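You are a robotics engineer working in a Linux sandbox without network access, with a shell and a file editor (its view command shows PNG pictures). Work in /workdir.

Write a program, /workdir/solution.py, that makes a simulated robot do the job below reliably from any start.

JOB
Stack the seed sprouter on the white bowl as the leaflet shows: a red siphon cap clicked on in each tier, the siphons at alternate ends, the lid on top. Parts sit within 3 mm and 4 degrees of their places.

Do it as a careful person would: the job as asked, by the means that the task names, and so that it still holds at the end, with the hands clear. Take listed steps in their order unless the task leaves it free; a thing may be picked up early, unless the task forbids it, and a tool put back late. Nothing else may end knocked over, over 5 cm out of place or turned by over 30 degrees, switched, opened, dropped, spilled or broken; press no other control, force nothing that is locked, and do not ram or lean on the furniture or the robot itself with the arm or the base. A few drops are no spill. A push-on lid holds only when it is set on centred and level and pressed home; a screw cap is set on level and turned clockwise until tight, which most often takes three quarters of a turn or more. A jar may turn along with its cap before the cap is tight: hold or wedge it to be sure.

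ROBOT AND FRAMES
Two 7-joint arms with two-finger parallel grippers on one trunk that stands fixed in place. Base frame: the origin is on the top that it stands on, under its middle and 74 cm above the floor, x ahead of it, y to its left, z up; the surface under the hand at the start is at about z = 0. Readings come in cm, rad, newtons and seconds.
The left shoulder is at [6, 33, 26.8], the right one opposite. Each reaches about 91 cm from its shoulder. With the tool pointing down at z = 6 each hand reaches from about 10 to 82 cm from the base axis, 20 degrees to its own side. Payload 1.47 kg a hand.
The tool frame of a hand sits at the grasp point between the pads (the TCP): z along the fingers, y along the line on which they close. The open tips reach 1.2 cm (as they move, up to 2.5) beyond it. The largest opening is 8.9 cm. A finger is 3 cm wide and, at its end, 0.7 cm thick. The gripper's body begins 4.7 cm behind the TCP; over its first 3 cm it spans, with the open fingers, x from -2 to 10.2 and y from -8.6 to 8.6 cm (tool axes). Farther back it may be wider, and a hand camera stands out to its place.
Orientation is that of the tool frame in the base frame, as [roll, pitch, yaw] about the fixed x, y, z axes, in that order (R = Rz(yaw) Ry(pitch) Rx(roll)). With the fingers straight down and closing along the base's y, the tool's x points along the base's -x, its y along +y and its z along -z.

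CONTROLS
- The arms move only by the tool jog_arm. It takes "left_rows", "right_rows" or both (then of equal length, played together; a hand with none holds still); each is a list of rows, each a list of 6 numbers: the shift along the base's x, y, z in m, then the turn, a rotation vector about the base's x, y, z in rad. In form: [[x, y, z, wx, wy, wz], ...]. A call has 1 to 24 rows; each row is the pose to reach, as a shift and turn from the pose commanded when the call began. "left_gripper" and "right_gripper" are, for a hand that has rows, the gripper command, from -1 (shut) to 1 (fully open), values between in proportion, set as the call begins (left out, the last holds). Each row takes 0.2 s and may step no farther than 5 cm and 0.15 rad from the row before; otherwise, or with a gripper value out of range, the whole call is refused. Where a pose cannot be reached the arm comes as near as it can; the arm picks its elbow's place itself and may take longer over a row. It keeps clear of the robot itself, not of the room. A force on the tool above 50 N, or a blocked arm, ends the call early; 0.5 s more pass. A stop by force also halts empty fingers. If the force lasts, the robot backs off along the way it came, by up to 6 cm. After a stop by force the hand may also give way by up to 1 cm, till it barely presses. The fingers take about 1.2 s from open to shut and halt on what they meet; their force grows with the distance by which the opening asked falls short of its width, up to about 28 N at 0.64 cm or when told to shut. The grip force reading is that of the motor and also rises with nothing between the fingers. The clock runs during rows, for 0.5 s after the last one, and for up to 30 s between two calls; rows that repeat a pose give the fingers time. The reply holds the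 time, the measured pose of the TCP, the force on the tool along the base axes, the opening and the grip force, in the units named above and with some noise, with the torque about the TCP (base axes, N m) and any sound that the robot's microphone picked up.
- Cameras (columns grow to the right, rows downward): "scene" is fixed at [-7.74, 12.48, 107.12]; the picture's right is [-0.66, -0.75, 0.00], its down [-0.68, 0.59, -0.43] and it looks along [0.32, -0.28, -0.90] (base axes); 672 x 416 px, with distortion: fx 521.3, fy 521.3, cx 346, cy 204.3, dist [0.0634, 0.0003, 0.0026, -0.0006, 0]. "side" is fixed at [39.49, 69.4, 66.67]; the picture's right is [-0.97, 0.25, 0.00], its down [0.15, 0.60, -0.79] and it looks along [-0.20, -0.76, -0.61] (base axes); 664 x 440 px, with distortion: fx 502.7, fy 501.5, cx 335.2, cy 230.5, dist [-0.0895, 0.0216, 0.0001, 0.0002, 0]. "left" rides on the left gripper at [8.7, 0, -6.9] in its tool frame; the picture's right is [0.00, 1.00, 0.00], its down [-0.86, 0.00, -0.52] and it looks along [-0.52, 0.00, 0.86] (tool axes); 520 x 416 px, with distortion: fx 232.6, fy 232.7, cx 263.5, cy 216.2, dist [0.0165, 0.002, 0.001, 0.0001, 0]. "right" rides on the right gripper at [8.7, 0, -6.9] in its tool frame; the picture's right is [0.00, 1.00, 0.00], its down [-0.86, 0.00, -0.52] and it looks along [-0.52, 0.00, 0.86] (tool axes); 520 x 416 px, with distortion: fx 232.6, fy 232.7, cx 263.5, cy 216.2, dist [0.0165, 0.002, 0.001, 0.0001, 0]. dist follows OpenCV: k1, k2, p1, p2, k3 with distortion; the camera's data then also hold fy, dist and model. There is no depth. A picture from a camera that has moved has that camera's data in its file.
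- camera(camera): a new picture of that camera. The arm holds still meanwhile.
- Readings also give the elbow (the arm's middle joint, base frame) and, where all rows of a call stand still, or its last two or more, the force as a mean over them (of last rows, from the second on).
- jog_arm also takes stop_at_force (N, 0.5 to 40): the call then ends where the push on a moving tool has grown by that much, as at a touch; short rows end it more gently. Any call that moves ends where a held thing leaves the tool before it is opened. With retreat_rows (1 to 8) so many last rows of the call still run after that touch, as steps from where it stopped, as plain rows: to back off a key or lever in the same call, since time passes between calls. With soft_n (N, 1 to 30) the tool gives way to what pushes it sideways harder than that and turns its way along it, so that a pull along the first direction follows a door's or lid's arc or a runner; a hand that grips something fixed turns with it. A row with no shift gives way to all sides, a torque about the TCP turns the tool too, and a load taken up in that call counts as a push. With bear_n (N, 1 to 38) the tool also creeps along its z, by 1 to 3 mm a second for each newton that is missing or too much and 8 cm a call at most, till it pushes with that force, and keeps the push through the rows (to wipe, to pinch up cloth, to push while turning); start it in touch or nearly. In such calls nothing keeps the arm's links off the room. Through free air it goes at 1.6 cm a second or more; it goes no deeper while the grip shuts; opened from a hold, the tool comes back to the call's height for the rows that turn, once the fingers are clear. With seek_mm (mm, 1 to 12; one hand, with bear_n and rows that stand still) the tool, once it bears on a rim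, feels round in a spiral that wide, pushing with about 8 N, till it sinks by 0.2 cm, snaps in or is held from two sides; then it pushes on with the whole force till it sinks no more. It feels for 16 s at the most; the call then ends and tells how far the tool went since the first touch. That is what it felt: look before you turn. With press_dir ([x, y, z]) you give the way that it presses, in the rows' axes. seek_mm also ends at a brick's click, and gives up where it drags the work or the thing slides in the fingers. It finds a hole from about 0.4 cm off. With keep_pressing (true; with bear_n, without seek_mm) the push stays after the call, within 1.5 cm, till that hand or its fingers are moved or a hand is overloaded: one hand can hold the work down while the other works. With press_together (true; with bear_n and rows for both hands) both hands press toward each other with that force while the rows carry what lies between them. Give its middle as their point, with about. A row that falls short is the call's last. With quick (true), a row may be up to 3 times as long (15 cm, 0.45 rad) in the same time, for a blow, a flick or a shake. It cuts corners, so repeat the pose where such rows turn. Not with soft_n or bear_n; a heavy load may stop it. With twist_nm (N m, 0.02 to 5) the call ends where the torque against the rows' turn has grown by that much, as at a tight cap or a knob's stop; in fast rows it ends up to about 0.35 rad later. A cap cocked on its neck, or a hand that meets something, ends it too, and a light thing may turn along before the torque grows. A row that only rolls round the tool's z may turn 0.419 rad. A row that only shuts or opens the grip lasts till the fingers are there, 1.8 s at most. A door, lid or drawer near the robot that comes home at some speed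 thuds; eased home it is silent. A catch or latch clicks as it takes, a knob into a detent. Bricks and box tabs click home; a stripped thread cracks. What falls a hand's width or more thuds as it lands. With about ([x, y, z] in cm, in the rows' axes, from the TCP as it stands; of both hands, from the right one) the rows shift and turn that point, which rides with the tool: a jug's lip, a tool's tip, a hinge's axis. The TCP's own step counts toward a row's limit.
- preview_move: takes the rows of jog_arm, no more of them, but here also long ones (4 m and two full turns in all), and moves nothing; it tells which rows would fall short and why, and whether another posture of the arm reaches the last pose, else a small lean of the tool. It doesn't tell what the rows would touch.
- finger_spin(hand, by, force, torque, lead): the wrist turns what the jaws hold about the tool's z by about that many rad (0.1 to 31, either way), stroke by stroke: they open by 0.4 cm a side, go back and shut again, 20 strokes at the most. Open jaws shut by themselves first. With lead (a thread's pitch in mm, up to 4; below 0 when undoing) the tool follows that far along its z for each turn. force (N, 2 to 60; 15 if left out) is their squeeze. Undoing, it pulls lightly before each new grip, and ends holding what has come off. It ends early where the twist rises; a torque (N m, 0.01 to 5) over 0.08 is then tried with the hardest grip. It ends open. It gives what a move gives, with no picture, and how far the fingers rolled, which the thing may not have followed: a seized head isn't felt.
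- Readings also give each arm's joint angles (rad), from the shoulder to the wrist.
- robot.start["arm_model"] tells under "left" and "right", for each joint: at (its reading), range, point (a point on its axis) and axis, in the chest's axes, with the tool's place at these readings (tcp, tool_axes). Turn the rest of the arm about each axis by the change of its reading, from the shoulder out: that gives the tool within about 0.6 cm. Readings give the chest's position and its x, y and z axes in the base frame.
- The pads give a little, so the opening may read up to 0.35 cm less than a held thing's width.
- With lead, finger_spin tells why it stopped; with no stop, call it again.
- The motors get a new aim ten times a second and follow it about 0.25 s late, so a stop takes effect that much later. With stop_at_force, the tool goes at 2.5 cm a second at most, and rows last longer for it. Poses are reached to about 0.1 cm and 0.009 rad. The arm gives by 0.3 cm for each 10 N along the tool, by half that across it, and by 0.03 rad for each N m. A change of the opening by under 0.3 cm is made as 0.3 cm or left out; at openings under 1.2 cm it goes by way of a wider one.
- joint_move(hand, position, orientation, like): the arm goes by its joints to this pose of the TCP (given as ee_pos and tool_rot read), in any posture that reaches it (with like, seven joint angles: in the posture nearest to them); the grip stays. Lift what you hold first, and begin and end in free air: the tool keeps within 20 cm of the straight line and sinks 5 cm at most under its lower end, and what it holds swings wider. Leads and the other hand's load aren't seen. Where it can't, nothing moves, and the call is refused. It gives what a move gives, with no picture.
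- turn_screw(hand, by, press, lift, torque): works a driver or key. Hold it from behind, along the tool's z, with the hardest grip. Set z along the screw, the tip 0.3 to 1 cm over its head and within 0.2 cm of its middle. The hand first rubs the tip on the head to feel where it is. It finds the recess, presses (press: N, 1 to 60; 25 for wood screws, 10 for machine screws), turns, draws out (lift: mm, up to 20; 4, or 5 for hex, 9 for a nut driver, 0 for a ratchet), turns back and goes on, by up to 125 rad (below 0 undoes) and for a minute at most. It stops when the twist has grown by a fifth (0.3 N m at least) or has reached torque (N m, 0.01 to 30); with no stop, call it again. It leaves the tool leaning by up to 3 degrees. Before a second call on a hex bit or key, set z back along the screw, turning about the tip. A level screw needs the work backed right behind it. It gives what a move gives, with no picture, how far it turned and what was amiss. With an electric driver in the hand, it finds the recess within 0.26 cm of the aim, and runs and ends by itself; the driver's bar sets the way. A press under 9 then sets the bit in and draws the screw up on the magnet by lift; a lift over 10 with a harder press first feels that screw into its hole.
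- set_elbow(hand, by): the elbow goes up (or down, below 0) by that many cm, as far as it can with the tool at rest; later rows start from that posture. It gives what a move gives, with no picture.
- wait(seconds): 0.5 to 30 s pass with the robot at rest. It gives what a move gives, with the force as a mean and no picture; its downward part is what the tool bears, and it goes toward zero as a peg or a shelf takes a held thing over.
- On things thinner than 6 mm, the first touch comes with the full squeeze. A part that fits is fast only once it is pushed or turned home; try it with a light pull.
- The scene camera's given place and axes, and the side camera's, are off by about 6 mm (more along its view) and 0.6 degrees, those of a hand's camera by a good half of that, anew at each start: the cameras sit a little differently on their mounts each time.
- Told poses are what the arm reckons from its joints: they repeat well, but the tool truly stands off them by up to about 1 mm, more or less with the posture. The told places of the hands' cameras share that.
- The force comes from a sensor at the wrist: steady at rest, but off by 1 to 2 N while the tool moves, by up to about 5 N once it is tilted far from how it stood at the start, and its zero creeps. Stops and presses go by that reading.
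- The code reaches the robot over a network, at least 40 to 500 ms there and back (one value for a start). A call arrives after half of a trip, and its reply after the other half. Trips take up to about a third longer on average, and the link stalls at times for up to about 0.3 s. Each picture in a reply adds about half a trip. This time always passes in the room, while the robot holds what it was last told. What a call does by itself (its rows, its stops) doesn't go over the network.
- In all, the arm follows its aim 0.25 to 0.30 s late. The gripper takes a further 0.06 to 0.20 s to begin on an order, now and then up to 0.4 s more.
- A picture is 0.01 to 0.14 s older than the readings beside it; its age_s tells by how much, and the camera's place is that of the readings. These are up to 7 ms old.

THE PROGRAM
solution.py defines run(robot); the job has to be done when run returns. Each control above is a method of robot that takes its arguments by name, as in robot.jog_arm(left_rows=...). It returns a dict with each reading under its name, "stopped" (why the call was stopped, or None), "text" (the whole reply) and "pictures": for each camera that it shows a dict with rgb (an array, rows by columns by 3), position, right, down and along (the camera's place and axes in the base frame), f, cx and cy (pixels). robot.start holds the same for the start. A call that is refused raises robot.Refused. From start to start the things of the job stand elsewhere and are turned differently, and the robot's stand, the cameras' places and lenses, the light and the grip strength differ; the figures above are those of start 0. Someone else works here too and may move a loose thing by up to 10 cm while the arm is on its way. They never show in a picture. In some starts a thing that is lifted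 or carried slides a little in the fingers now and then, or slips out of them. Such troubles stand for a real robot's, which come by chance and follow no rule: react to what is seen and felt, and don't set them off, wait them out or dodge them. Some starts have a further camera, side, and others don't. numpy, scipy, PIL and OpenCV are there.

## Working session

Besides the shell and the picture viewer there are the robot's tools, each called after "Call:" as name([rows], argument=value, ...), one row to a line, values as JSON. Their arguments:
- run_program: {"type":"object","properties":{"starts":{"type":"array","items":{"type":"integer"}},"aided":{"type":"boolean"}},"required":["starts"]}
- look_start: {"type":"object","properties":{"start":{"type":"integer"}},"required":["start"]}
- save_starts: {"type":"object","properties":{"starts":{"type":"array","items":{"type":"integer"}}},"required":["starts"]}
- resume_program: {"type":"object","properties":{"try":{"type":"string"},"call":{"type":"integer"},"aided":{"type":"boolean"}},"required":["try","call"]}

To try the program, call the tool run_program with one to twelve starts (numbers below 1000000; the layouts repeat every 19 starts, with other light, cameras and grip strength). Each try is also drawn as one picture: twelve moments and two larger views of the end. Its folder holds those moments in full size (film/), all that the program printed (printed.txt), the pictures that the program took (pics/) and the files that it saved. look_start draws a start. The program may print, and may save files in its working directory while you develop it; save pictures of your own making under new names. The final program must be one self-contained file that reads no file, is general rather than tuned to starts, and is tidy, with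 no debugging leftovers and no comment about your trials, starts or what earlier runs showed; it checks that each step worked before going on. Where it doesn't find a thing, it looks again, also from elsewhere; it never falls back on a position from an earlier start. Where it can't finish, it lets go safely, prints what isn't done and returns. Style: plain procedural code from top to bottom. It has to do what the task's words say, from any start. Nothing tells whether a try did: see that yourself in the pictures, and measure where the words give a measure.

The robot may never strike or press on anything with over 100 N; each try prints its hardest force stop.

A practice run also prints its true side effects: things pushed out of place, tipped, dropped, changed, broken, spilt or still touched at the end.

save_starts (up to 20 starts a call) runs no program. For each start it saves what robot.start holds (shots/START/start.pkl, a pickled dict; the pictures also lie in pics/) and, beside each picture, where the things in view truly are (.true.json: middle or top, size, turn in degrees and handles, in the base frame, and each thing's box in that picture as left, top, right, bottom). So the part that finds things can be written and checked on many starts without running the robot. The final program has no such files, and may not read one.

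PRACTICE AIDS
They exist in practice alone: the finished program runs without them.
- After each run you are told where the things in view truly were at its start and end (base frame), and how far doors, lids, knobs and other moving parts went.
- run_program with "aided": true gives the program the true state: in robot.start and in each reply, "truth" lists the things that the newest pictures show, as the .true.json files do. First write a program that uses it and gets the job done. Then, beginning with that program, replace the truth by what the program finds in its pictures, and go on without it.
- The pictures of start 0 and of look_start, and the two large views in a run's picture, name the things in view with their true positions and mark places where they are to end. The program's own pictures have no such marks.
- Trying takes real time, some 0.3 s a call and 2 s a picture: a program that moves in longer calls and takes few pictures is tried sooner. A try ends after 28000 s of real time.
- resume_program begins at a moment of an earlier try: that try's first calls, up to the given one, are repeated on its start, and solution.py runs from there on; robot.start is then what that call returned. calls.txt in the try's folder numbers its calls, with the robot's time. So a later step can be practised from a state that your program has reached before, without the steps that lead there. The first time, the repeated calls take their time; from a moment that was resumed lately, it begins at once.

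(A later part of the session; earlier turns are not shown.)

```bash
cd /workdir && sed -n 590,1010p solution.py
```

```text
# ---------------------------------------------------------------- pictures

def placed(item, points):
    return points @ item["R"].T + item["p"]


def moved(item, change, frame=None):
    """The thing shifted and turned in its own frame, or in another one."""
    origin, axes = frame or (item["p"], item["R"])
    rotation = Rotation.from_rotvec(axes @ change[3:]).as_matrix()
    return {**item, "p": origin + axes @ change[:3] + rotation @ (item["p"] - origin), "R": rotation @ item["R"]}


def held(hand):
    """What a hand holds, in the base frame."""
    p, R = pose(hand)
    load = state["load"][hand]
    return thing(load["kind"], p + R @ load["p"], R @ load["R"])


def in_tool(p, R, item):
    return thing(item["kind"], (item["p"] - p) @ R, R.T @ item["R"])


def corners(kind):
    """Points whose hull is the thing; for all but a cap, the first ring of them is the rim."""
    if kind == "cap":
        angles = np.linspace(0, 2 * np.pi, 32, endpoint=False)
        rings = ((CAP_RADIUS, -CAP_HALF), (CAP_RADIUS, CAP_HALF - 0.12), (CAP_RADIUS - 0.12, CAP_HALF))
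        return np.vstack([np.c_[r * np.cos(angles), r * np.sin(angles), np.full(32, z)] for r, z in rings])
    if kind == "leaflet":
        side = ((-1, 0), (LEAFLET_DEPTH, 0), (LEAFLET_SLOPE + 2, LEAFLET_HEIGHT), (LEAFLET_SLOPE - 0.5, LEAFLET_HEIGHT))
        return np.array([(x, s * (LEAFLET_HALF + 1), z) for x, z in side for s in (-1, 1)])
    rings = ((0, 0), (0, FOOT - DEPTH[kind]), (WALL, -DEPTH[kind]))
    return np.vstack([np.c_[outline(inset), np.full(len(outline()), z)] for inset, z in rings])


def in_camera(view, points):
    camera = moved(view["told"], state["mount"][view["name"]])
    return (points - camera["p"]) @ camera["R"]


def eye(view):
    return moved(view["told"], state["mount"][view["name"]])["p"]


def project(view, points):
    v = in_camera(view, points)
    x, y = np.clip(np.moveaxis(v[..., :2] / np.maximum(v[..., 2:], 0.05), -1, 0), -30, 30)
    k1, k2, p1, p2, k3 = view["dist"]
    r2 = np.minimum(x * x + y * y, 2.5)
    gain = 1 + r2 * (k1 + r2 * (k2 + r2 * k3))
    bent = [x * gain + 2 * p1 * x * y + p2 * (r2 + 2 * x * x), y * gain + p1 * (r2 + 2 * y * y) + 2 * p2 * x * y]
    return np.stack(bent, -1) * view["focal"] + view["centre"]


def ray(view, pixel):
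    K = np.array([[view["focal"][0], 0, view["centre"][0]], [0, view["focal"][1], view["centre"][1]], [0, 0, 1]])
    flat = cv2.undistortPoints(np.array([[pixel]], float), K, view["dist"])[0, 0]
    return unit(moved(view["told"], state["mount"][view["name"]])["R"] @ np.r_[flat, 1])


def sample(image, pixels):
    return map_coordinates(image, [pixels[..., 1], pixels[..., 0]], order=1, output=np.float32)


def cover(view, mask, points):
    """Blank out what lies behind the hull of these points."""
    ahead = points[in_camera(view, points)[:, 2] > 0.5]
    if len(ahead) >= 3:
        cv2.fillConvexPoly(mask, cv2.convexHull(project(view, ahead).round().astype(np.int32)), 0)


def past_hand(view, hand):
    """1 where the camera's own hand is not in the way."""
    mask = np.zeros(view["shape"], np.float32)
    mask[3:-3, 3:-3] = 1
    p, R = pose(hand)
    inner, tip = opening(hand) / 2, tip_reach(opening(hand))
    finger = ((-0.05, tip + 0.12), (0.8, tip + 0.12), (1.55, tip - 2), (1.7, tip - 4), (-0.05, -4.7))
    link = ((1.9, tip - 4.0), (4.6 - inner / 4, -4.7), (0, -4.7))
    for part in (finger, link):
        for side in (-1, 1):
            cover(view, mask, np.array([(x, side * (inner + y), z) for x in (-1.6, 1.6) for y, z in part]) @ R.T + p)
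    cover(view, mask, np.array([(x, y, z) for x in (-3.0, 3.2) for y in (-6, 6) for z in (-4.55, -7)]) @ R.T + p)
    return mask


def past_robot(view, hand):
    """1 where no part of the robot is in the way."""
    mask = view["near"].copy()
    star = unit(np.array([v for v in np.ndindex(3, 3, 3) if v != (1, 1, 1)]) - 1.0)
    balls = list(zip(POST_BALLS[:, :3], POST_BALLS[:, 3]))
    for arm in HANDS:
        centres, radii, _, links = robot_balls(arm, joints(arm), opening(arm))
        balls += [(c, r + 0.5) for c, r, link in zip(centres[0], radii, links) if arm != hand or link <= 2]
    for centre, radius in balls:
        cover(view, mask, np.maximum(centre + radius * star, [-np.inf, -np.inf, 0.0]))
    return mask


def take_picture(name):
    """A picture with maps of how green, white and red it is when set against the table's wood."""
    call("wait", seconds=0.5)
    return read_picture(name, call("camera", camera=name)["pictures"][name])


def read_picture(name, shot):
    p, R = pose(name)
    told = thing("camera", p + R @ CAMERA_PLACE, R @ np.c_[[0, 1, 0], CAMERA_DOWN, CAMERA_ALONG])
    view = {"name": name, "told": told, "shape": shot["rgb"].shape[:2],
            "focal": np.array([shot["f"], shot.get("fy", shot["f"])]), "centre": np.array([shot["cx"], shot["cy"]]),
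            "dist": np.array(shot.get("dist", np.zeros(5)), float)}
    view["near"] = past_hand(view, name)
    view["free"] = past_robot(view, name)
    rgb = cv2.GaussianBlur(np.asarray(shot["rgb"], np.float32), (0, 0), 0.7)
    if name not in state["wood"]:
        pixels = project(view, ground_grid(10, 60, -45, 50, 1.0, 0.0))
        colours = np.stack([sample(rgb[..., k], pixels) for k in range(3)], -1)[sample(view["free"], pixels) > 0.5]
        colours = (colours + 1) / (colours[:, :1] + 1)
        warm = colours[(colours[:, 1] < 0.97) & (colours[:, 1] > 0.55)]
        state["wood"][name] = np.median(warm[warm[:, 2] <= np.percentile(warm[:, 2], 75)], axis=0)
    r, g, b = np.moveaxis(rgb / state["wood"][name], -1, 0)
    plain = 0.68 * r + 0.32 * b
    view["bright"] = r
    view["blue"] = np.log((b + 6) / (r + 6))
    view["amount"] = {"green": g - plain, "white": b - r, "red": (r - g) / np.sqrt(r + g + 20)}
    green = np.clip((np.log((g + 6) / (plain + 6)) - 0.08) / 0.2, 0, 1)
    view["share"] = {"green": green, "white": np.clip((view["blue"] - 0.06) / 0.2, 0, 1) * (1 - green),
                     "red": np.clip((np.log((r + 6) / (g + 6)) - 0.1) / 0.4, 0, 1)}
    return view


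def hide(view, items):
    """The same picture with these things blanked out."""
    mask = view["free"].copy()
    for item in items:
        if item is not None:
            cover(view, mask, placed(item, corners(item["kind"]) * 1.04))
    return {**view, "free": mask}


def ground_grid(x0, x1, y0, y1, cell, z):
    y, x = np.meshgrid(np.arange(y0, y1, cell), np.arange(x0, x1, cell))
    return np.stack([x, y, np.full(x.shape, z)], -1)


def from_above(views, colour, grid):
    """How much of a colour the points of a grid show (0.5 where no picture has them), and which are seen."""
    total, weight = np.zeros((2,) + grid.shape[:-1], np.float32)
    for view in views:
        pixels = project(view, grid)
        steep = np.abs(unit(grid - eye(view))[..., 2]) ** 12 * (sample(view["free"], pixels) > 0.99)
        total += steep * sample(view["share"][colour], pixels)
        weight += steep
    return np.where(weight > 0, total / (weight + 1e-20), 0.5).astype(np.float32), weight > 0


# ---------------------------------------------------------------- fitting outlines

def hull_points(view, item, local):
    """Points of a thing evenly along the outline that these corners make in a picture, and the outline's normals."""
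    v = in_camera(view, placed(item, local))
    flat = v[:, :2] / np.maximum(v[:, 2:], 0.5)
    a = cv2.convexHull(flat.astype(np.float32), returnPoints=False)[:, 0]
    b = np.roll(a, -1)
    length = np.linalg.norm(flat[b] - flat[a], axis=1)
    ends = np.cumsum(length)
    along = np.linspace(0, ends[-1], 48 if item["kind"] == "cap" else 180, endpoint=False)
    k = np.searchsorted(ends, along, side="right")
    share = ((ends[k] - along) / length[k] / v[a[k], 2])[:, None]
    share /= share + ((along - ends[k] + length[k]) / length[k] / v[b[k], 2])[:, None]
    return local[b[k]] + share * (local[a[k]] - local[b[k]]), unit(flat[b[k]] - flat[a[k]])[:, ::-1] * [1, -1]


def contour(view, item, rim_only):
    """Where a thing's colour ends in a picture; a tier's glossy wall shows no green at a grazing angle."""
    local = corners(item["kind"])
    if item["kind"] == "cap":
        points, normals = hull_points(view, item, local)
        use = (points[:, 2] < 0.1 - CAP_HALF) | (not rim_only)
        return points[use], normals[use]
    rim, low = hull_points(view, item, local[:len(outline())]), hull_points(view, item, local)
    points, normals = np.vstack([rim[0], low[0]]), np.vstack([rim[1], low[1]])
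    outward = unit(np.sign(points) * np.maximum(np.abs(points) - [HALF_LENGTH - CORNER, HALF_WIDTH - CORNER, 9], 0))
    facing = (unit((eye(view) - item["p"]) @ item["R"] - points) * outward).sum(1)
    grazing, plain = (0.17, 0.32) if item["kind"] == "tier" else (0.0, -0.1)
    use = np.where(np.arange(len(points)) < len(rim[0]), facing < grazing,
                   (facing > plain) & (points[:, 2] < -1e-6) & (not rim_only))
    return points[use], normals[use]


def edge_points(view, item, reach, rim_only):
    """Where a thing's outline runs in a picture: its own points, their pixels and normals, and how many were sought."""
    points, normals = contour(view, item, rim_only)
    pixels = project(view, placed(item, points))
    use = (sample(view["free"], pixels + 3 * normals) > 0.99) & (sample(view["free"], pixels - 3 * normals) > 0.99)
    points, pixels, normals = points[use], pixels[use], normals[use]
    steps = np.arange(-reach - 4, reach + 4.1, 0.25)
    across = pixels[:, None] + steps[:, None] * normals[:, None]
    colour = COLOUR[item["kind"]]
    share = sample(view["share"][colour], across)
    profile = share if reach > 2 else sample(view["amount"][colour], across)
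    fall = -gaussian_filter1d(profile, 3, axis=1, order=1)
    fall *= (sample(view["free"], across) > 0.99) * (1 - 0.4 * (steps / reach) ** 2 * (reach > 2))
    best = fall[:, 16:-16].argmax(1) + 16
    rows = np.arange(len(best))
    before, peak, after = fall[rows, best - 1], fall[rows, best], fall[rows, best + 1]
    offset = steps[best] + 0.125 * np.clip((after - before) / np.maximum(2 * peak - before - after, 1e-6), -1, 1)
    good = (share[rows, best - 8] - share[rows, best + 12] > 0.25) & (peak >= np.maximum(before, after))
    return points[good], (pixels + offset[:, None] * normals)[good], normals[good], len(points)


def edge_errors(view, item, edges):
    points, pixels, normals, _ = edges
    return ((project(view, placed(item, points)) - pixels) * normals).sum(1)


def softened(errors, scale):
    """Errors far over the scale count less and less."""
    return np.sign(errors) * scale * np.sqrt(np.log1p((errors / scale) ** 2))


def fit(views, item, doubt, reaches=(12, 6, 3, 2, 2), rim_only=False, frame=None):
    """Lay a thing's outline on the pictures' edges; doubt tells how far each of its six freedoms may be off.

    The result also holds the share of the outline that was found, and how well that fixes its place.
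    """
    doubt = np.array(doubt, float)
    blur = BLUR * (2.4 if item["kind"] == "cap" else 1)
    change = np.zeros(7)        # the seventh is how far blur and shade shift all edges outward

    def errors(x):
        now = moved(item, x[:6] * doubt, frame)
        return np.concatenate([edge_errors(view, now, e) + blur * x[6] for view, e in zip(views, edges)])

    for reach in reaches:
        edges = [edge_points(view, moved(item, change[:6] * doubt, frame), reach, rim_only) for view in views]
        solution = least_squares(lambda x: np.r_[softened(errors(x), max(0.6, reach / 3)), x], change, max_nfev=25)
        change = solution.x
    left = np.abs(errors(change))
    J = solution.jac[:-7, :6][left < 1]
    spread = np.sqrt(np.diag(np.linalg.inv(J.T @ J + np.eye(6)))) * doubt
    sought = max(sum(e[3] for e in edges), 8 if item["kind"] == "cap" else 20)
    return {**moved(item, change[:6] * doubt, frame), "found": (left < 1).sum() / sought, "edges": edges,
            "error": np.minimum(np.r_[left, np.abs(change)], 2).mean(), "spread": np.linalg.norm(spread[:3])}


def best_change(view, item, changes, frame, rim_only):
    """Of these changes, the one that best lays a thing's outline on the edge of its colour."""
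    points, normals = contour(view, item, rim_only)
    pixels = project(view, np.array([placed(moved(item, change, frame), points) for change in changes]))
    share, score = view["share"][COLOUR[item["kind"]]], 0.0
    for width in (2, 4) if item["kind"] == "cap" else (3, 8):
        inner, outer = pixels - width * normals, pixels + width * normals
        seen = sample(view["free"], inner) * sample(view["free"], outer)
        score += (sample(share, inner) - sample(share, outer)) * seen
    return changes[score.sum(1).argmax()]


def fit_mount(hand, bowl, sightings):
    """Correct a hand camera's told place from the bowl's rim in several pictures.

    Gives the bowl as it then stands, and whether all the pictures agree.
    """
    bowl = thing("bowl", [*bowl["p"][:2], BOWL_HEIGHT], turn("z", yaw_of(bowl["R"])))

    def errors(x):
        state["mount"][hand] = x[:6] * MOUNT_DOUBT
        now = moved(bowl, x[7:13] * STANDING["bowl"])
        return [edge_errors(view, {**now, "p": now["p"] + ARM_DOUBT * off}, edges) + BLUR * x[6]
                for (view, edges), off in zip(sightings, x[13:].reshape(-1, 3))]

    x = np.zeros(13 + 3 * len(sightings))
    for scale in (8.0, 0.8):
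        x = least_squares(lambda x: np.r_[softened(np.concatenate(errors(x)), scale), x], x, max_nfev=30).x
    left = np.array([np.median(np.abs(e)) for e in errors(x)])
    return moved(bowl, x[7:13] * STANDING["bowl"]), left.max() < 0.7 and np.abs(x[13:]).max() < 6


# ---------------------------------------------------------------- finding things

def find_trays(views, kind, height, box, count):
    """The best places for a bowl, tier or lid within a box (x0, x1, y0, y1), each with its score."""
    cell, level = 0.4, height - (1.5 if kind == "tier" else 0)
    grid = ground_grid(box[0] - 10, box[1] + 10, box[2] - 10, box[3] + 10, cell, level)
    image = from_above(views, COLOUR[kind], grid)[0]
    stamp = ground_grid(-10.4, 10.5, -10.4, 10.5, cell, 0.0)
    if kind == "tier":
        glare = from_above(views, "white", grid)[0]
        bonus = np.minimum(cv2.blur(image, (25, 25)) - 0.5, 0)
        image = np.maximum(image, np.minimum(image + glare, 0.7))
    else:
        green, seen = from_above(views, "green", grid + UP * (1.0 if kind == "lid" else -2.0))
        knob = np.minimum(cv2.dilate(cv2.blur(green * seen, (3, 3)), np.ones((7, 7))), 0.8)
        bonus = 0.6 * (knob - 0.8 if kind == "lid" else -knob)
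    yaws = np.arange(0, 180, 6)
    scores = []
    for yaw in yaws:
        d = across_outline(stamp @ turn("z", yaw))
        inner, outer = (d < -0.2) & (d > -2.5), (d > 0.2) & (d < 1.6)
        kernel = (inner / inner.sum() - 0.8 * outer / outer.sum()).astype(np.float32)
        scores.append(cv2.filter2D(image, -1, kernel) + bonus)
    scores = np.array(scores)[:, 25:-25, 25:-25]
    grid = grid[25:-25, 25:-25]
    found = []
    for _ in range(count):
        k, i, j = np.unravel_index(scores.argmax(), scores.shape)
        found.append({**thing(kind, [*grid[i, j, :2], height], turn("z", yaws[k])), "score": scores[k, i, j]})
        scores[:, across_outline((grid - found[-1]["p"]) @ found[-1]["R"]) < 3.5] = -1
    return found


def find_leaflet(views):
    """The leaflet is a long white sheet whose lower edge stands on the table, facing the robot."""
    grid = ground_grid(25, 80, -60, 70, 0.5, 0.0)
    image = from_above(views, "white", grid)[0]
    stamp = ground_grid(-10, 10.1, -26, 26.1, 0.5, 0.0)
    best = (-np.inf, None)
    for yaw in np.arange(-16, 17, 1.0):
        x, y, _ = np.moveaxis(stamp @ turn("z", yaw), -1, 0)
        inner = (x > 0) & (x < 2) & (np.abs(y) < LEAFLET_HALF)
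        outer = (np.abs(x) < 2) & (np.abs(y) < LEAFLET_HALF + 3) & ~inner
        score = cv2.filter2D(image, -1, (inner / inner.sum() - outer / outer.sum()).astype(np.float32))
        if score.max() > best[0]:
            best = (score.max(), thing("leaflet", grid.reshape(-1, 3)[score.argmax()], turn("z", yaw)))
    return best[1] if best[0] > 0.4 else None


def find_table_ends(views):
    """How far the wood runs to the right, where a wall stands, and to the left."""
    grid = ground_grid(12, 42, -90, 90, 1.0, 0.0)
    white, seen = from_above(views, "white", grid)
    wood = ((white < 0.25) & seen).mean(0) > 0.35
    return grid[0, wood, 1].min() + 1.5, grid[0, wood, 1].max()


def red_spots(view, height):
    """Cap-sized red spots: each with its place at this height, its pixel and its outline."""
    count, labels, stats, centres = cv2.connectedComponentsWithStats(
        ((view["share"]["red"] > 0.7) & (view["free"] > 0)).astype(np.uint8))
    spots = []
    for k in np.flatnonzero(stats[1:count, 4] >= 5) + 1:
        direction = ray(view, centres[k])
        p = eye(view) + direction * (height - eye(view)[2]) / min(direction[2], -0.1)
        area = stats[k, 4] * (in_camera(view, p)[2] / view["focal"][0]) ** 2
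        if 0.5 < area < 16 and view["share"]["red"][labels == k].max() > 0.99:
            hull = cv2.convexHull(np.argwhere(labels == k)[:, ::-1].astype(np.float32))[:, 0]
            spots.append({"p": p, "pixel": hull.min(0) / 2 + hull.max(0) / 2, "hull": hull, "area": area})
    return spots


def fit_cap(views, spots):
    """A cap from its spot in each of two or more pictures, with either end taken for the shut one."""
    across = [np.eye(3) - np.outer(d, d) for d in (ray(view, spot["pixel"]) for view, spot in zip(views, spots))]
    p = np.linalg.solve(sum(across), sum(M @ eye(view) for M, view in zip(across, views)))
    angles = np.linspace(0, 2 * np.pi, 16, endpoint=False)
    ways = np.array([np.cos(angles), np.sin(angles)])

    def misfit(cap):
        gaps = [(project(view, placed(cap, corners("cap"))) @ ways).max(0) - (spot["hull"] @ ways).max(0)
                for view, spot in zip(views, spots)]
        return sum(np.var(gap[:8] + gap[8:]) for gap in gaps)

    caps = []
    for tilts, lean_doubt in (((0,), 0.01), ((90,), 0.01), ((30, 60), 0.3)):
        guesses = [thing("cap", p, turn("z", yaw) @ turn("y", tilt)) for tilt in tilts for yaw in range(0, 360, 12)]
        guess = min(guesses, key=misfit)
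        level = (p, turn("z", np.degrees(np.arctan2(-guess["R"][0, 1], guess["R"][1, 1]))))
        cap = fit(views, guess, (1, 1, 1, 0.01, lean_doubt, 0.5), (4, 3, 2, 2), frame=level)
        leaning = 15 < tilt_of(cap["R"]) % 90 < 75
        if leaning or lean_doubt < 0.1:
            caps.append((cap["found"] - cap["error"] / 3 - 0.06 * leaning, cap))
    cap = max(caps, key=lambda pair: pair[0])[1]
    tilt, heading = tilt_of(cap["R"]), heading_of(cap["R"][:, 2])
    return {**cap, "R": turn("z", heading) @ turn("y", tilt if 15 < tilt % 90 < 75 else 90 * round(tilt / 90))}


def hole_votes(view, cap):
    """Above 0 where the picture shows that the cap's z points to its shut end, below 0 for the reverse.

    The open end has a hole that is darker than the wall on either side of it.
    """
    sight = unit(eye(view) - cap["p"]) @ cap["R"]
    end, across = np.sign(sight[2]), unit(np.cross(UP, sight) + [1e-3, 0, 0])
    a, b = np.meshgrid([-0.66, 0.66, -0.25, -0.12, 0, 0.12, 0.25], np.linspace(-0.3, 0.3, 7))
    patch = UP * end * CAP_HALF + a[..., None] * across + b[..., None] * np.cross(UP, across)
    pixels = project(view, placed(cap, patch))
    if sample(view["free"], pixels).min() < 0.99 or sample(view["share"]["red"], pixels[:, :2]).mean(0).min() < 0.3:
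        return 0.0
    bright = sample(view["bright"], pixels)
    ratio = np.percentile(bright[:, 2:], 20) / bright[:, :2].mean(0).min()
    return end * np.clip((ratio - 0.87) / 0.12, -1, 1) * np.clip((abs(sight[2]) - 0.33) / 0.22, 0, 1)


def spigot_votes(view, tier):
    """Above 0 where the spigot is at the tier's +x end: it is round, and the ribs stop short of it."""
    marks = []
    for end in (1, -1):
        patch = ground_grid(4.0, 6.3, -3.2, 3.21, 0.08, -3.5) * [end, 1, 1]
        pixels = project(view, placed(tier, patch))
        if sample(view["free"], pixels).mean() < 0.95:
            return 0.0
        image = np.log(sample(view["bright"], pixels) + 10)
        side, strips = np.abs(patch[0, :, 1]), image.mean(0)
        ribs = np.abs(strips - gaussian_filter1d(strips, 3))[(side > 1.4) & (side < 3)].mean()
        marks.append(np.log((np.abs(image[4:] - image[:-4])[:, side < 1.0].mean() + 1e-3) / (ribs + 1e-3)))
    return marks[0] - marks[1]


def dot_votes(view, bowl):
    """Above 0 where the picture shows that the bowl's blue dot is on its -y wall, below 0 for the reverse."""
    angles = np.linspace(0, 2 * np.pi, 12, endpoint=False)
    for side in (-1, 1):
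        middle = np.array([0.0, side * HALF_WIDTH, -BOWL_HEIGHT / 2])
        disc = middle + 0.55 * np.c_[np.cos(angles), np.zeros(12), np.sin(angles)]
        pixels = project(view, placed(bowl, np.array([disc, disc + [2.3, 0, 0], disc - [2.3, 0, 0]])))
        facing = unit(eye(view) - placed(bowl, middle)) @ bowl["R"][:, 1] * side
        if facing > 0.25 and sample(view["free"], pixels).min() > 0.99:
            blue = sample(view["blue"], pixels).mean(1)
            return -side * np.clip((blue[0] - blue[1:].mean() - 0.12) / 0.1, -1, 1)
```

```bash
cd /workdir && cat src/d_look.py
```

```text
# ---------------------------------------------------------------- looking about

def busy_penalty(hand):
    """It is worth a little to go on with the arm that is at work."""
    return 0.6 * (np.abs(joints(hand) - PARKED).max() < 0.2)


def aim(target, eyes, hands=HANDS, most=22.0):
    """A plan to put a hand camera at one of these (cost, place), with the target well in its picture."""
    options = []
    for cost, place in eyes:
        sight = unit(target - place)
        for lean in (CAMERA_SLANT, 12.0, -8.0):
            for yaw in range(0, 360, 30):
                R = tool_axes(yaw, lean)
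                off = np.degrees(np.arccos(min(1.0, sight @ R @ CAMERA_ALONG)))
                if off < most and sight @ R @ CAMERA_DOWN < 0.15:
                    options.append({"cost": cost + off / 50, "route": [(place - R @ CAMERA_PLACE, R)]})
    return cheapest(choose(hand, [{**option, "cost": option["cost"] + busy_penalty(hand)} for option in options],
                           WIDE, floor=SAFE_HEIGHT + 0.4) for hand in hands)


def look(plan):
    if not (plan and travel(plan)):
        return None
    set_gap(plan["hand"], WIDE)
    return take_picture(plan["hand"])


def look_down(target, height, hands=HANDS):
    eyes = [(np.hypot(x, y) / 3 + up / 5, target + [x, y, height + up])
            for x, y in ((0, 0), (3, 0), (0, 3), (0, -3), (7, 0)) for up in (0, 4)]
    return look(aim(target, eyes, hands))


def nearer_hand(item):
    return "left" if item["p"][1] > 0 else "right"


def box_round(item, reach):
    x, y, _ = item["p"]
    return x - reach, x + reach, y - reach, y + reach


def same_way(item, like):
    """These things look the same after half a turn: take the way round that is nearer to the known one."""
    return item if item["R"][:, 0] @ like["R"][:, 0] > 0 else {**item, "R": item["R"] @ turn("z", 180)}


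def well_seen(item, share=0.6):
    return item is not None and item["found"] > share and item["spread"] < 0.25


def stack_top():
    return stack_parts()[-1]


def off_plumb(item):
    return (item["p"] - state["plumb"]["p"]) * [1, 1, 0]


def off_heading(item):
    """By how many degrees a tier or the lid is out of line with the bowl."""
    return wrap(2 * (yaw_of(item["R"]) - yaw_of(state["plumb"]["R"]))) / 2


def note_stack(top):
    """The bowl is reckoned from the top rim; its own pose is kept as the plumb till the whole stack has moved."""
    yaw = yaw_of(top["R"]) + 180 * max(state["level"] - 1, 0)
    state["bowl"] = thing("bowl", top["p"] - UP * TIER_RISE * state["level"], turn("z", yaw))
    if state["level"] == 0 or np.linalg.norm(off_plumb(top)) > 0.5 or abs(off_heading(top)) > 0.8 + state["level"]:
        state["plumb"] = state["bowl"]


def find_stack(view):
    """Measure the stack's top rim anew; someone may have shifted it."""
    top = stack_top()
    doubt = (1, 1, 0.1, 0.003, 0.003, 0.1)
    seen = fit([view], top, doubt, rim_only=True)
    if not well_seen(seen, 0.75):
        view = hide(view, [state["leaflet"]])
        rough = find_trays([view], top["kind"], top["p"][2], box_round(top, 12), 1)[0]
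        again = fit([view], same_way(rough, top), doubt, rim_only=True)
        seen = again if again["found"] > seen["found"] else seen
    log("   stack", seen["p"], yaw_of(seen["R"]), "shift", seen["p"] - top["p"], "found", seen["found"], seen["spread"], "tilt", tilt_of(seen["R"]), off_truth(seen))
    if not well_seen(seen, 0.55) or abs(seen["p"][2] - top["p"][2]) > 0.5:
        return False
    note_stack(seen)
    return True


def extra_views():
    """Pictures from over the corners and the middle of the table."""
    views = []
    for x, y in ((22, 40), (45, 45), (33, 0), (14, -14), (24, state["side"] + 14), (48, state["side"] + 16)):
        views.append(look_down(np.array([x, y, 0.0]), 34))
    return [view for view in views if view]


def survey(thorough=False):
    """Find roughly all that is not stacked yet; tells whether all of it was found."""
    views = extra_views() if thorough else []
    for hand in sorted(HANDS, key=busy_penalty) * 2:
        go_to(hand, LOOKOUT)
    for hand in HANDS:
        set_gap(hand, WIDE)
        views.append(take_picture(hand))
    if state["leaflet"] is None:
        state["leaflet"] = find_leaflet(views)
        state["side"], state["end"] = find_table_ends(views)
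        if state["leaflet"] is not None:
            state["front"] = state["leaflet"]["p"][0] + LEAFLET_DEPTH
    views = [hide(view, [state["leaflet"]]) for view in views]
    table = (6, state["front"] - 5, state["side"] + 3, state["end"] - 3)
    lid = find_trays(views, "lid", BOARD + DEPTH["lid"], table, 1)[0]
    state["lid"] = lid if lid["score"] > 0.55 else None
    if state["level"] == 0 and state["astray"] is None:
        bowl = find_trays([hide(view, [state["lid"]]) for view in views], "bowl", BOWL_HEIGHT, table, 1)[0]
        if bowl["score"] > 0.5 and (state["bowl"] is None or np.linalg.norm(bowl["p"] - state["bowl"]["p"]) > 3):
            state["bowl"] = same_way(bowl, state["bowl"] or bowl)
    others = [hide(view, stack_parts() + [state["lid"]]) for view in views]
    tiers = find_trays(others, "tier", BOARD + DEPTH["tier"], table, 5)
    taken = [item["p"] for item in stack_parts() + [state["lid"]] if item is not None] + list(SHOULDER.values())
    state["tiers"] = [tier for tier in tiers if tier["score"] > 0.42
                      and all(np.linalg.norm((tier["p"] - p)[:2]) > 6 for p in taken)][:3 - state["level"]]
    state["caps"] = []
    for view in sorted(views, key=lambda view: eye(view)[1]):
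        for spot in red_spots(hide(view, stack_parts()), 1.5):
            x, y, _ = spot["p"]
            known = [cap for cap in state["caps"] if cap["source"] is not view]
            if -12 < x < state["front"] + 3 and state["side"] - 3 < y < state["end"] + 1:
                if all(np.linalg.norm(cap["p"] - spot["p"]) > 3 for cap in known):
                    state["caps"].append({**thing("cap", spot["p"], np.eye(3)), "source": view})
    log("survey", *[(t["kind"], t["p"], round(t["score"], 2)) for t in [lid] + tiers], "caps", [c["p"] for c in state["caps"]], "bowl", state["bowl"] and state["bowl"]["p"], state["side"], state["end"])
    return all_found()


def all_found():
    loose = len(state["tiers"]) + len(state["caps"]) + (state["lid"] is not None) + (state["astray"] is not None)
    return state["bowl"] is not None and loose + state["level"] + state["clicked"] + state["capped"] >= 7


def bowl_views(hand):
    """Where to look at the bowl from: near and far, off the picture's middle, and from both long sides."""
    bowl = state["bowl"]
    outward = heading_of(bowl["p"] - SHOULDER[hand])
    views = []
    for yaw, aside, height in ((130, 0, 17), (0, 11, 24), (0, -11, 24), (-130, 0, 19)):
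        options = []
        for swing in (0, 20, -20, 40, -40):
            for lean in (CAMERA_SLANT, 18.0):
                R = tool_axes(outward + yaw + swing, lean)
                # Next to the robot's post the camera has to keep ahead of the bowl.
                for ahead in (0, 4, 8):
                    route = [(bowl["p"] + [ahead, 0, height] + aside * R[:, 1] - R @ CAMERA_PLACE, R)]
                    options.append({"cost": abs(swing) / 40 + (lean < 20) + ahead / 3, "route": route})
        views.append(options)
    for side in (90, -90):
        options = []
        for swing in (0, 15, -15, 30, -30):
            for slant in (44, 36):
                R = tool_axes(yaw_of(bowl["R"]) + side + swing, CAMERA_SLANT - slant)
                route = [(bowl["p"] - R @ (22 * CAMERA_ALONG + CAMERA_PLACE), R)]
                options.append({"cost": abs(swing) / 30 + (slant < 40), "route": route})
        views.insert(1 if (yaw_of(bowl["R"]) + side - outward) % 360 < 180 else -1, options)
    return views


def calibrate(hand):
    """Learn how the hand's camera really sits, from the bowl; also see on which side the bowl's blue dot is."""
    sightings, plans = [], bowl_views(hand)
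    for options in plans:
        view = look(choose(hand, options, WIDE, floor=SAFE_HEIGHT + 0.4))
        if view is None:
            continue
        view = hide(view, [state["leaflet"], state["lid"]])
        rough = same_way(find_trays([view], "bowl", BOWL_HEIGHT, box_round(state["bowl"], 12), 1)[0], state["bowl"])
        seen = fit([view], rough, (2, 2, 1, 0.02, 0.02, 0.2), rim_only=True)
        log("   bowl", seen["p"], yaw_of(seen["R"]), rough["score"], seen["found"], seen["spread"])
        if rough["score"] > 0.4 and np.linalg.norm((rough["p"] - state["bowl"]["p"])[:2]) > 3:
            state["bowl"] = rough
            return False
        if well_seen(seen):
            sightings.append((view, seen["edges"][0]))
    if len(sightings) < 4:
        return False
    bowl, agree = fit_mount(hand, state["bowl"], sightings)
    if not agree:
        state["mount"][hand] = np.zeros(6)
        return False
    state["dot"] += sum(dot_votes(view, bowl) for view, _ in sightings)
    note_stack(bowl)
    return True


def measure_tray(view, item):
    """A loose tier or the lid in a near picture, wherever it now stands."""
    kind = item["kind"]
    masked = hide(view, [o for o in obstacles([item]) if o["kind"] in ("leaflet", "bowl")])
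    seen = fit([view], item, STANDING[kind])
    if not well_seen(seen, 0.8):
        for rough in find_trays([masked], kind, item["p"][2], box_round(item, 12), 2):
            taken = any(np.linalg.norm((rough["p"] - o["p"])[:2]) < 4 for o in obstacles([item]) if o["kind"] == kind)
            for doubt in (STANDING[kind], (3, 3, 3, 0.3, 0.3, 0.3)) if rough["score"] > 0.35 and not taken else ():
                again = fit([view], same_way(rough, item), doubt, (20, 12, 6, 3, 2, 2))
                seen = again if again["found"] > seen["found"] + 0.05 else seen
    log("  ", kind, seen["p"], yaw_of(seen["R"]), "tilt", tilt_of(seen["R"]), "shift", seen["p"] - item["p"], "found", seen["found"], seen["spread"], off_truth(seen))
    if not well_seen(seen):
        return None
    shift = np.linalg.norm((seen["p"] - item["p"])[:2])
    item.update(p=seen["p"], R=seen["R"])
    return shift


def inspect_tray(item):
    """Look at a loose tier or the lid from straight above; of a tier, also see at which end its spigot is."""
    votes = 0.0
    for height in (18, 21, 16, 24):
        view = look_down(item["p"], height, [nearer_hand(item)]) or look_down(item["p"], height)
        shift = measure_tray(view, item) if view else None
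        if shift is None or shift > 2.5:
            continue
        votes += spigot_votes(view, item) if item["kind"] == "tier" else 9.0
        if abs(votes) > 1.5:
            item["R"] = item["R"] @ turn("z", 0 if votes > 0 else 180)
            return True
    return False


def nearest_spot(view, cap, reach=12.0):
    """The red spot that is this cap, and none of the others."""
    others = [c for c in state["caps"] if c is not cap]
    spots = red_spots(hide(view, [state["leaflet"]]), cap["p"][2])
    if state["clicked"] == state["level"] or cap["p"][2] < BOWL_HEIGHT:
        spots = [s for s in spots if all(sample(hide(view, stack_parts())["free"], s["pixel"][None]) > 0)]
    spots = [s for s in spots if np.linalg.norm(s["p"] - cap["p"]) < min(
        [reach] + [max(d, 12 * (d > 2.5)) for d in (np.linalg.norm((s["p"] - c["p"])[:2]) for c in others)])]
    return min(spots, key=lambda spot: np.linalg.norm(spot["p"] - cap["p"]), default=None)


def cap_eyes(cap, views, ends):
    """Places to see a cap from: in free sight, well apart from the earlier ones and, if asked, facing an end."""
    eyes = []
    blocking = obstacles([cap])
    for slant in (0, 20, 35, 48):
        for heading in range(0, 360, 30) if slant else (0,):
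            way = turn("z", heading) @ turn("y", slant) @ UP
            line = cap["p"] + np.linspace(1.5, 16, 20)[:, None] * way
            nearest = min([np.degrees(np.arccos(min(1, way @ unit(eye(view) - cap["p"])))) for view in views] + [40])
            room = min([distance_to(item, line).min() for item in blocking] + [1.6])
            facing = abs(way @ cap["R"][:, 2]) if ends else 1.0
            if room > 0.4 and nearest > 18 and facing > 0.45:
                cost = (40 - nearest) / 12 + 2.5 * (1.6 - room) + 8 * max(0.72 - facing, 0)
                cost += 0 if views else slant / 30
                eyes += [(cost, cap["p"] + 19 * way), (cost + 0.5, cap["p"] + 23 * way)]
    return eyes


def inspect_cap(cap, hands=HANDS):
    """Look at a cap from several sides till its place and axis are known; also try to see which end is open."""
    views, spots, missed, known = [], [], [], False
    for looks in range(7):
        plan = aim(cap["p"], cap_eyes(cap, views + missed, known), [views[0]["name"]] if views else hands)
        if known and (plan is None or plan["cost"] > 6 or len(views) > 3):
            break
        if plan is None and views:
            hands, views, spots = [other(views[0]["name"])], [], []
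            continue
        view = look(plan)
        if view is None:
            continue
        spot = nearest_spot(view, cap)
        if spot is None:
            missed.append(view)
            if len(missed) > 1:
                return False
            continue
        if np.linalg.norm(spot["p"] - cap["p"]) > 2.5:
            views, spots, known = [], [], False
            cap["p"] = spot["p"]
            continue
        views, spots = views + [view], spots + [spot]
        if len(views) == 1:
            cap["p"] = spot["p"]
            continue
        seen = fit_cap(views[-3:], spots[-3:])
        log("   cap", seen["p"], seen["R"][:, 2], "found", seen["found"], seen["spread"], off_truth(seen))
        known = well_seen(seen, 0.7 if looks < 3 else 0.55) and seen["p"][2] > 0.3
        if not known:
            views, spots = views[-1:], spots[-1:]
            continue
        votes = sum(hole_votes(view, seen) for view in views)
        cap.update(p=seen["p"], R=seen["R"] @ turn("x", 0 if votes >= 0 else 180), sure=abs(votes) >= 0.8)
        if cap["sure"]:
            break
    return known
```

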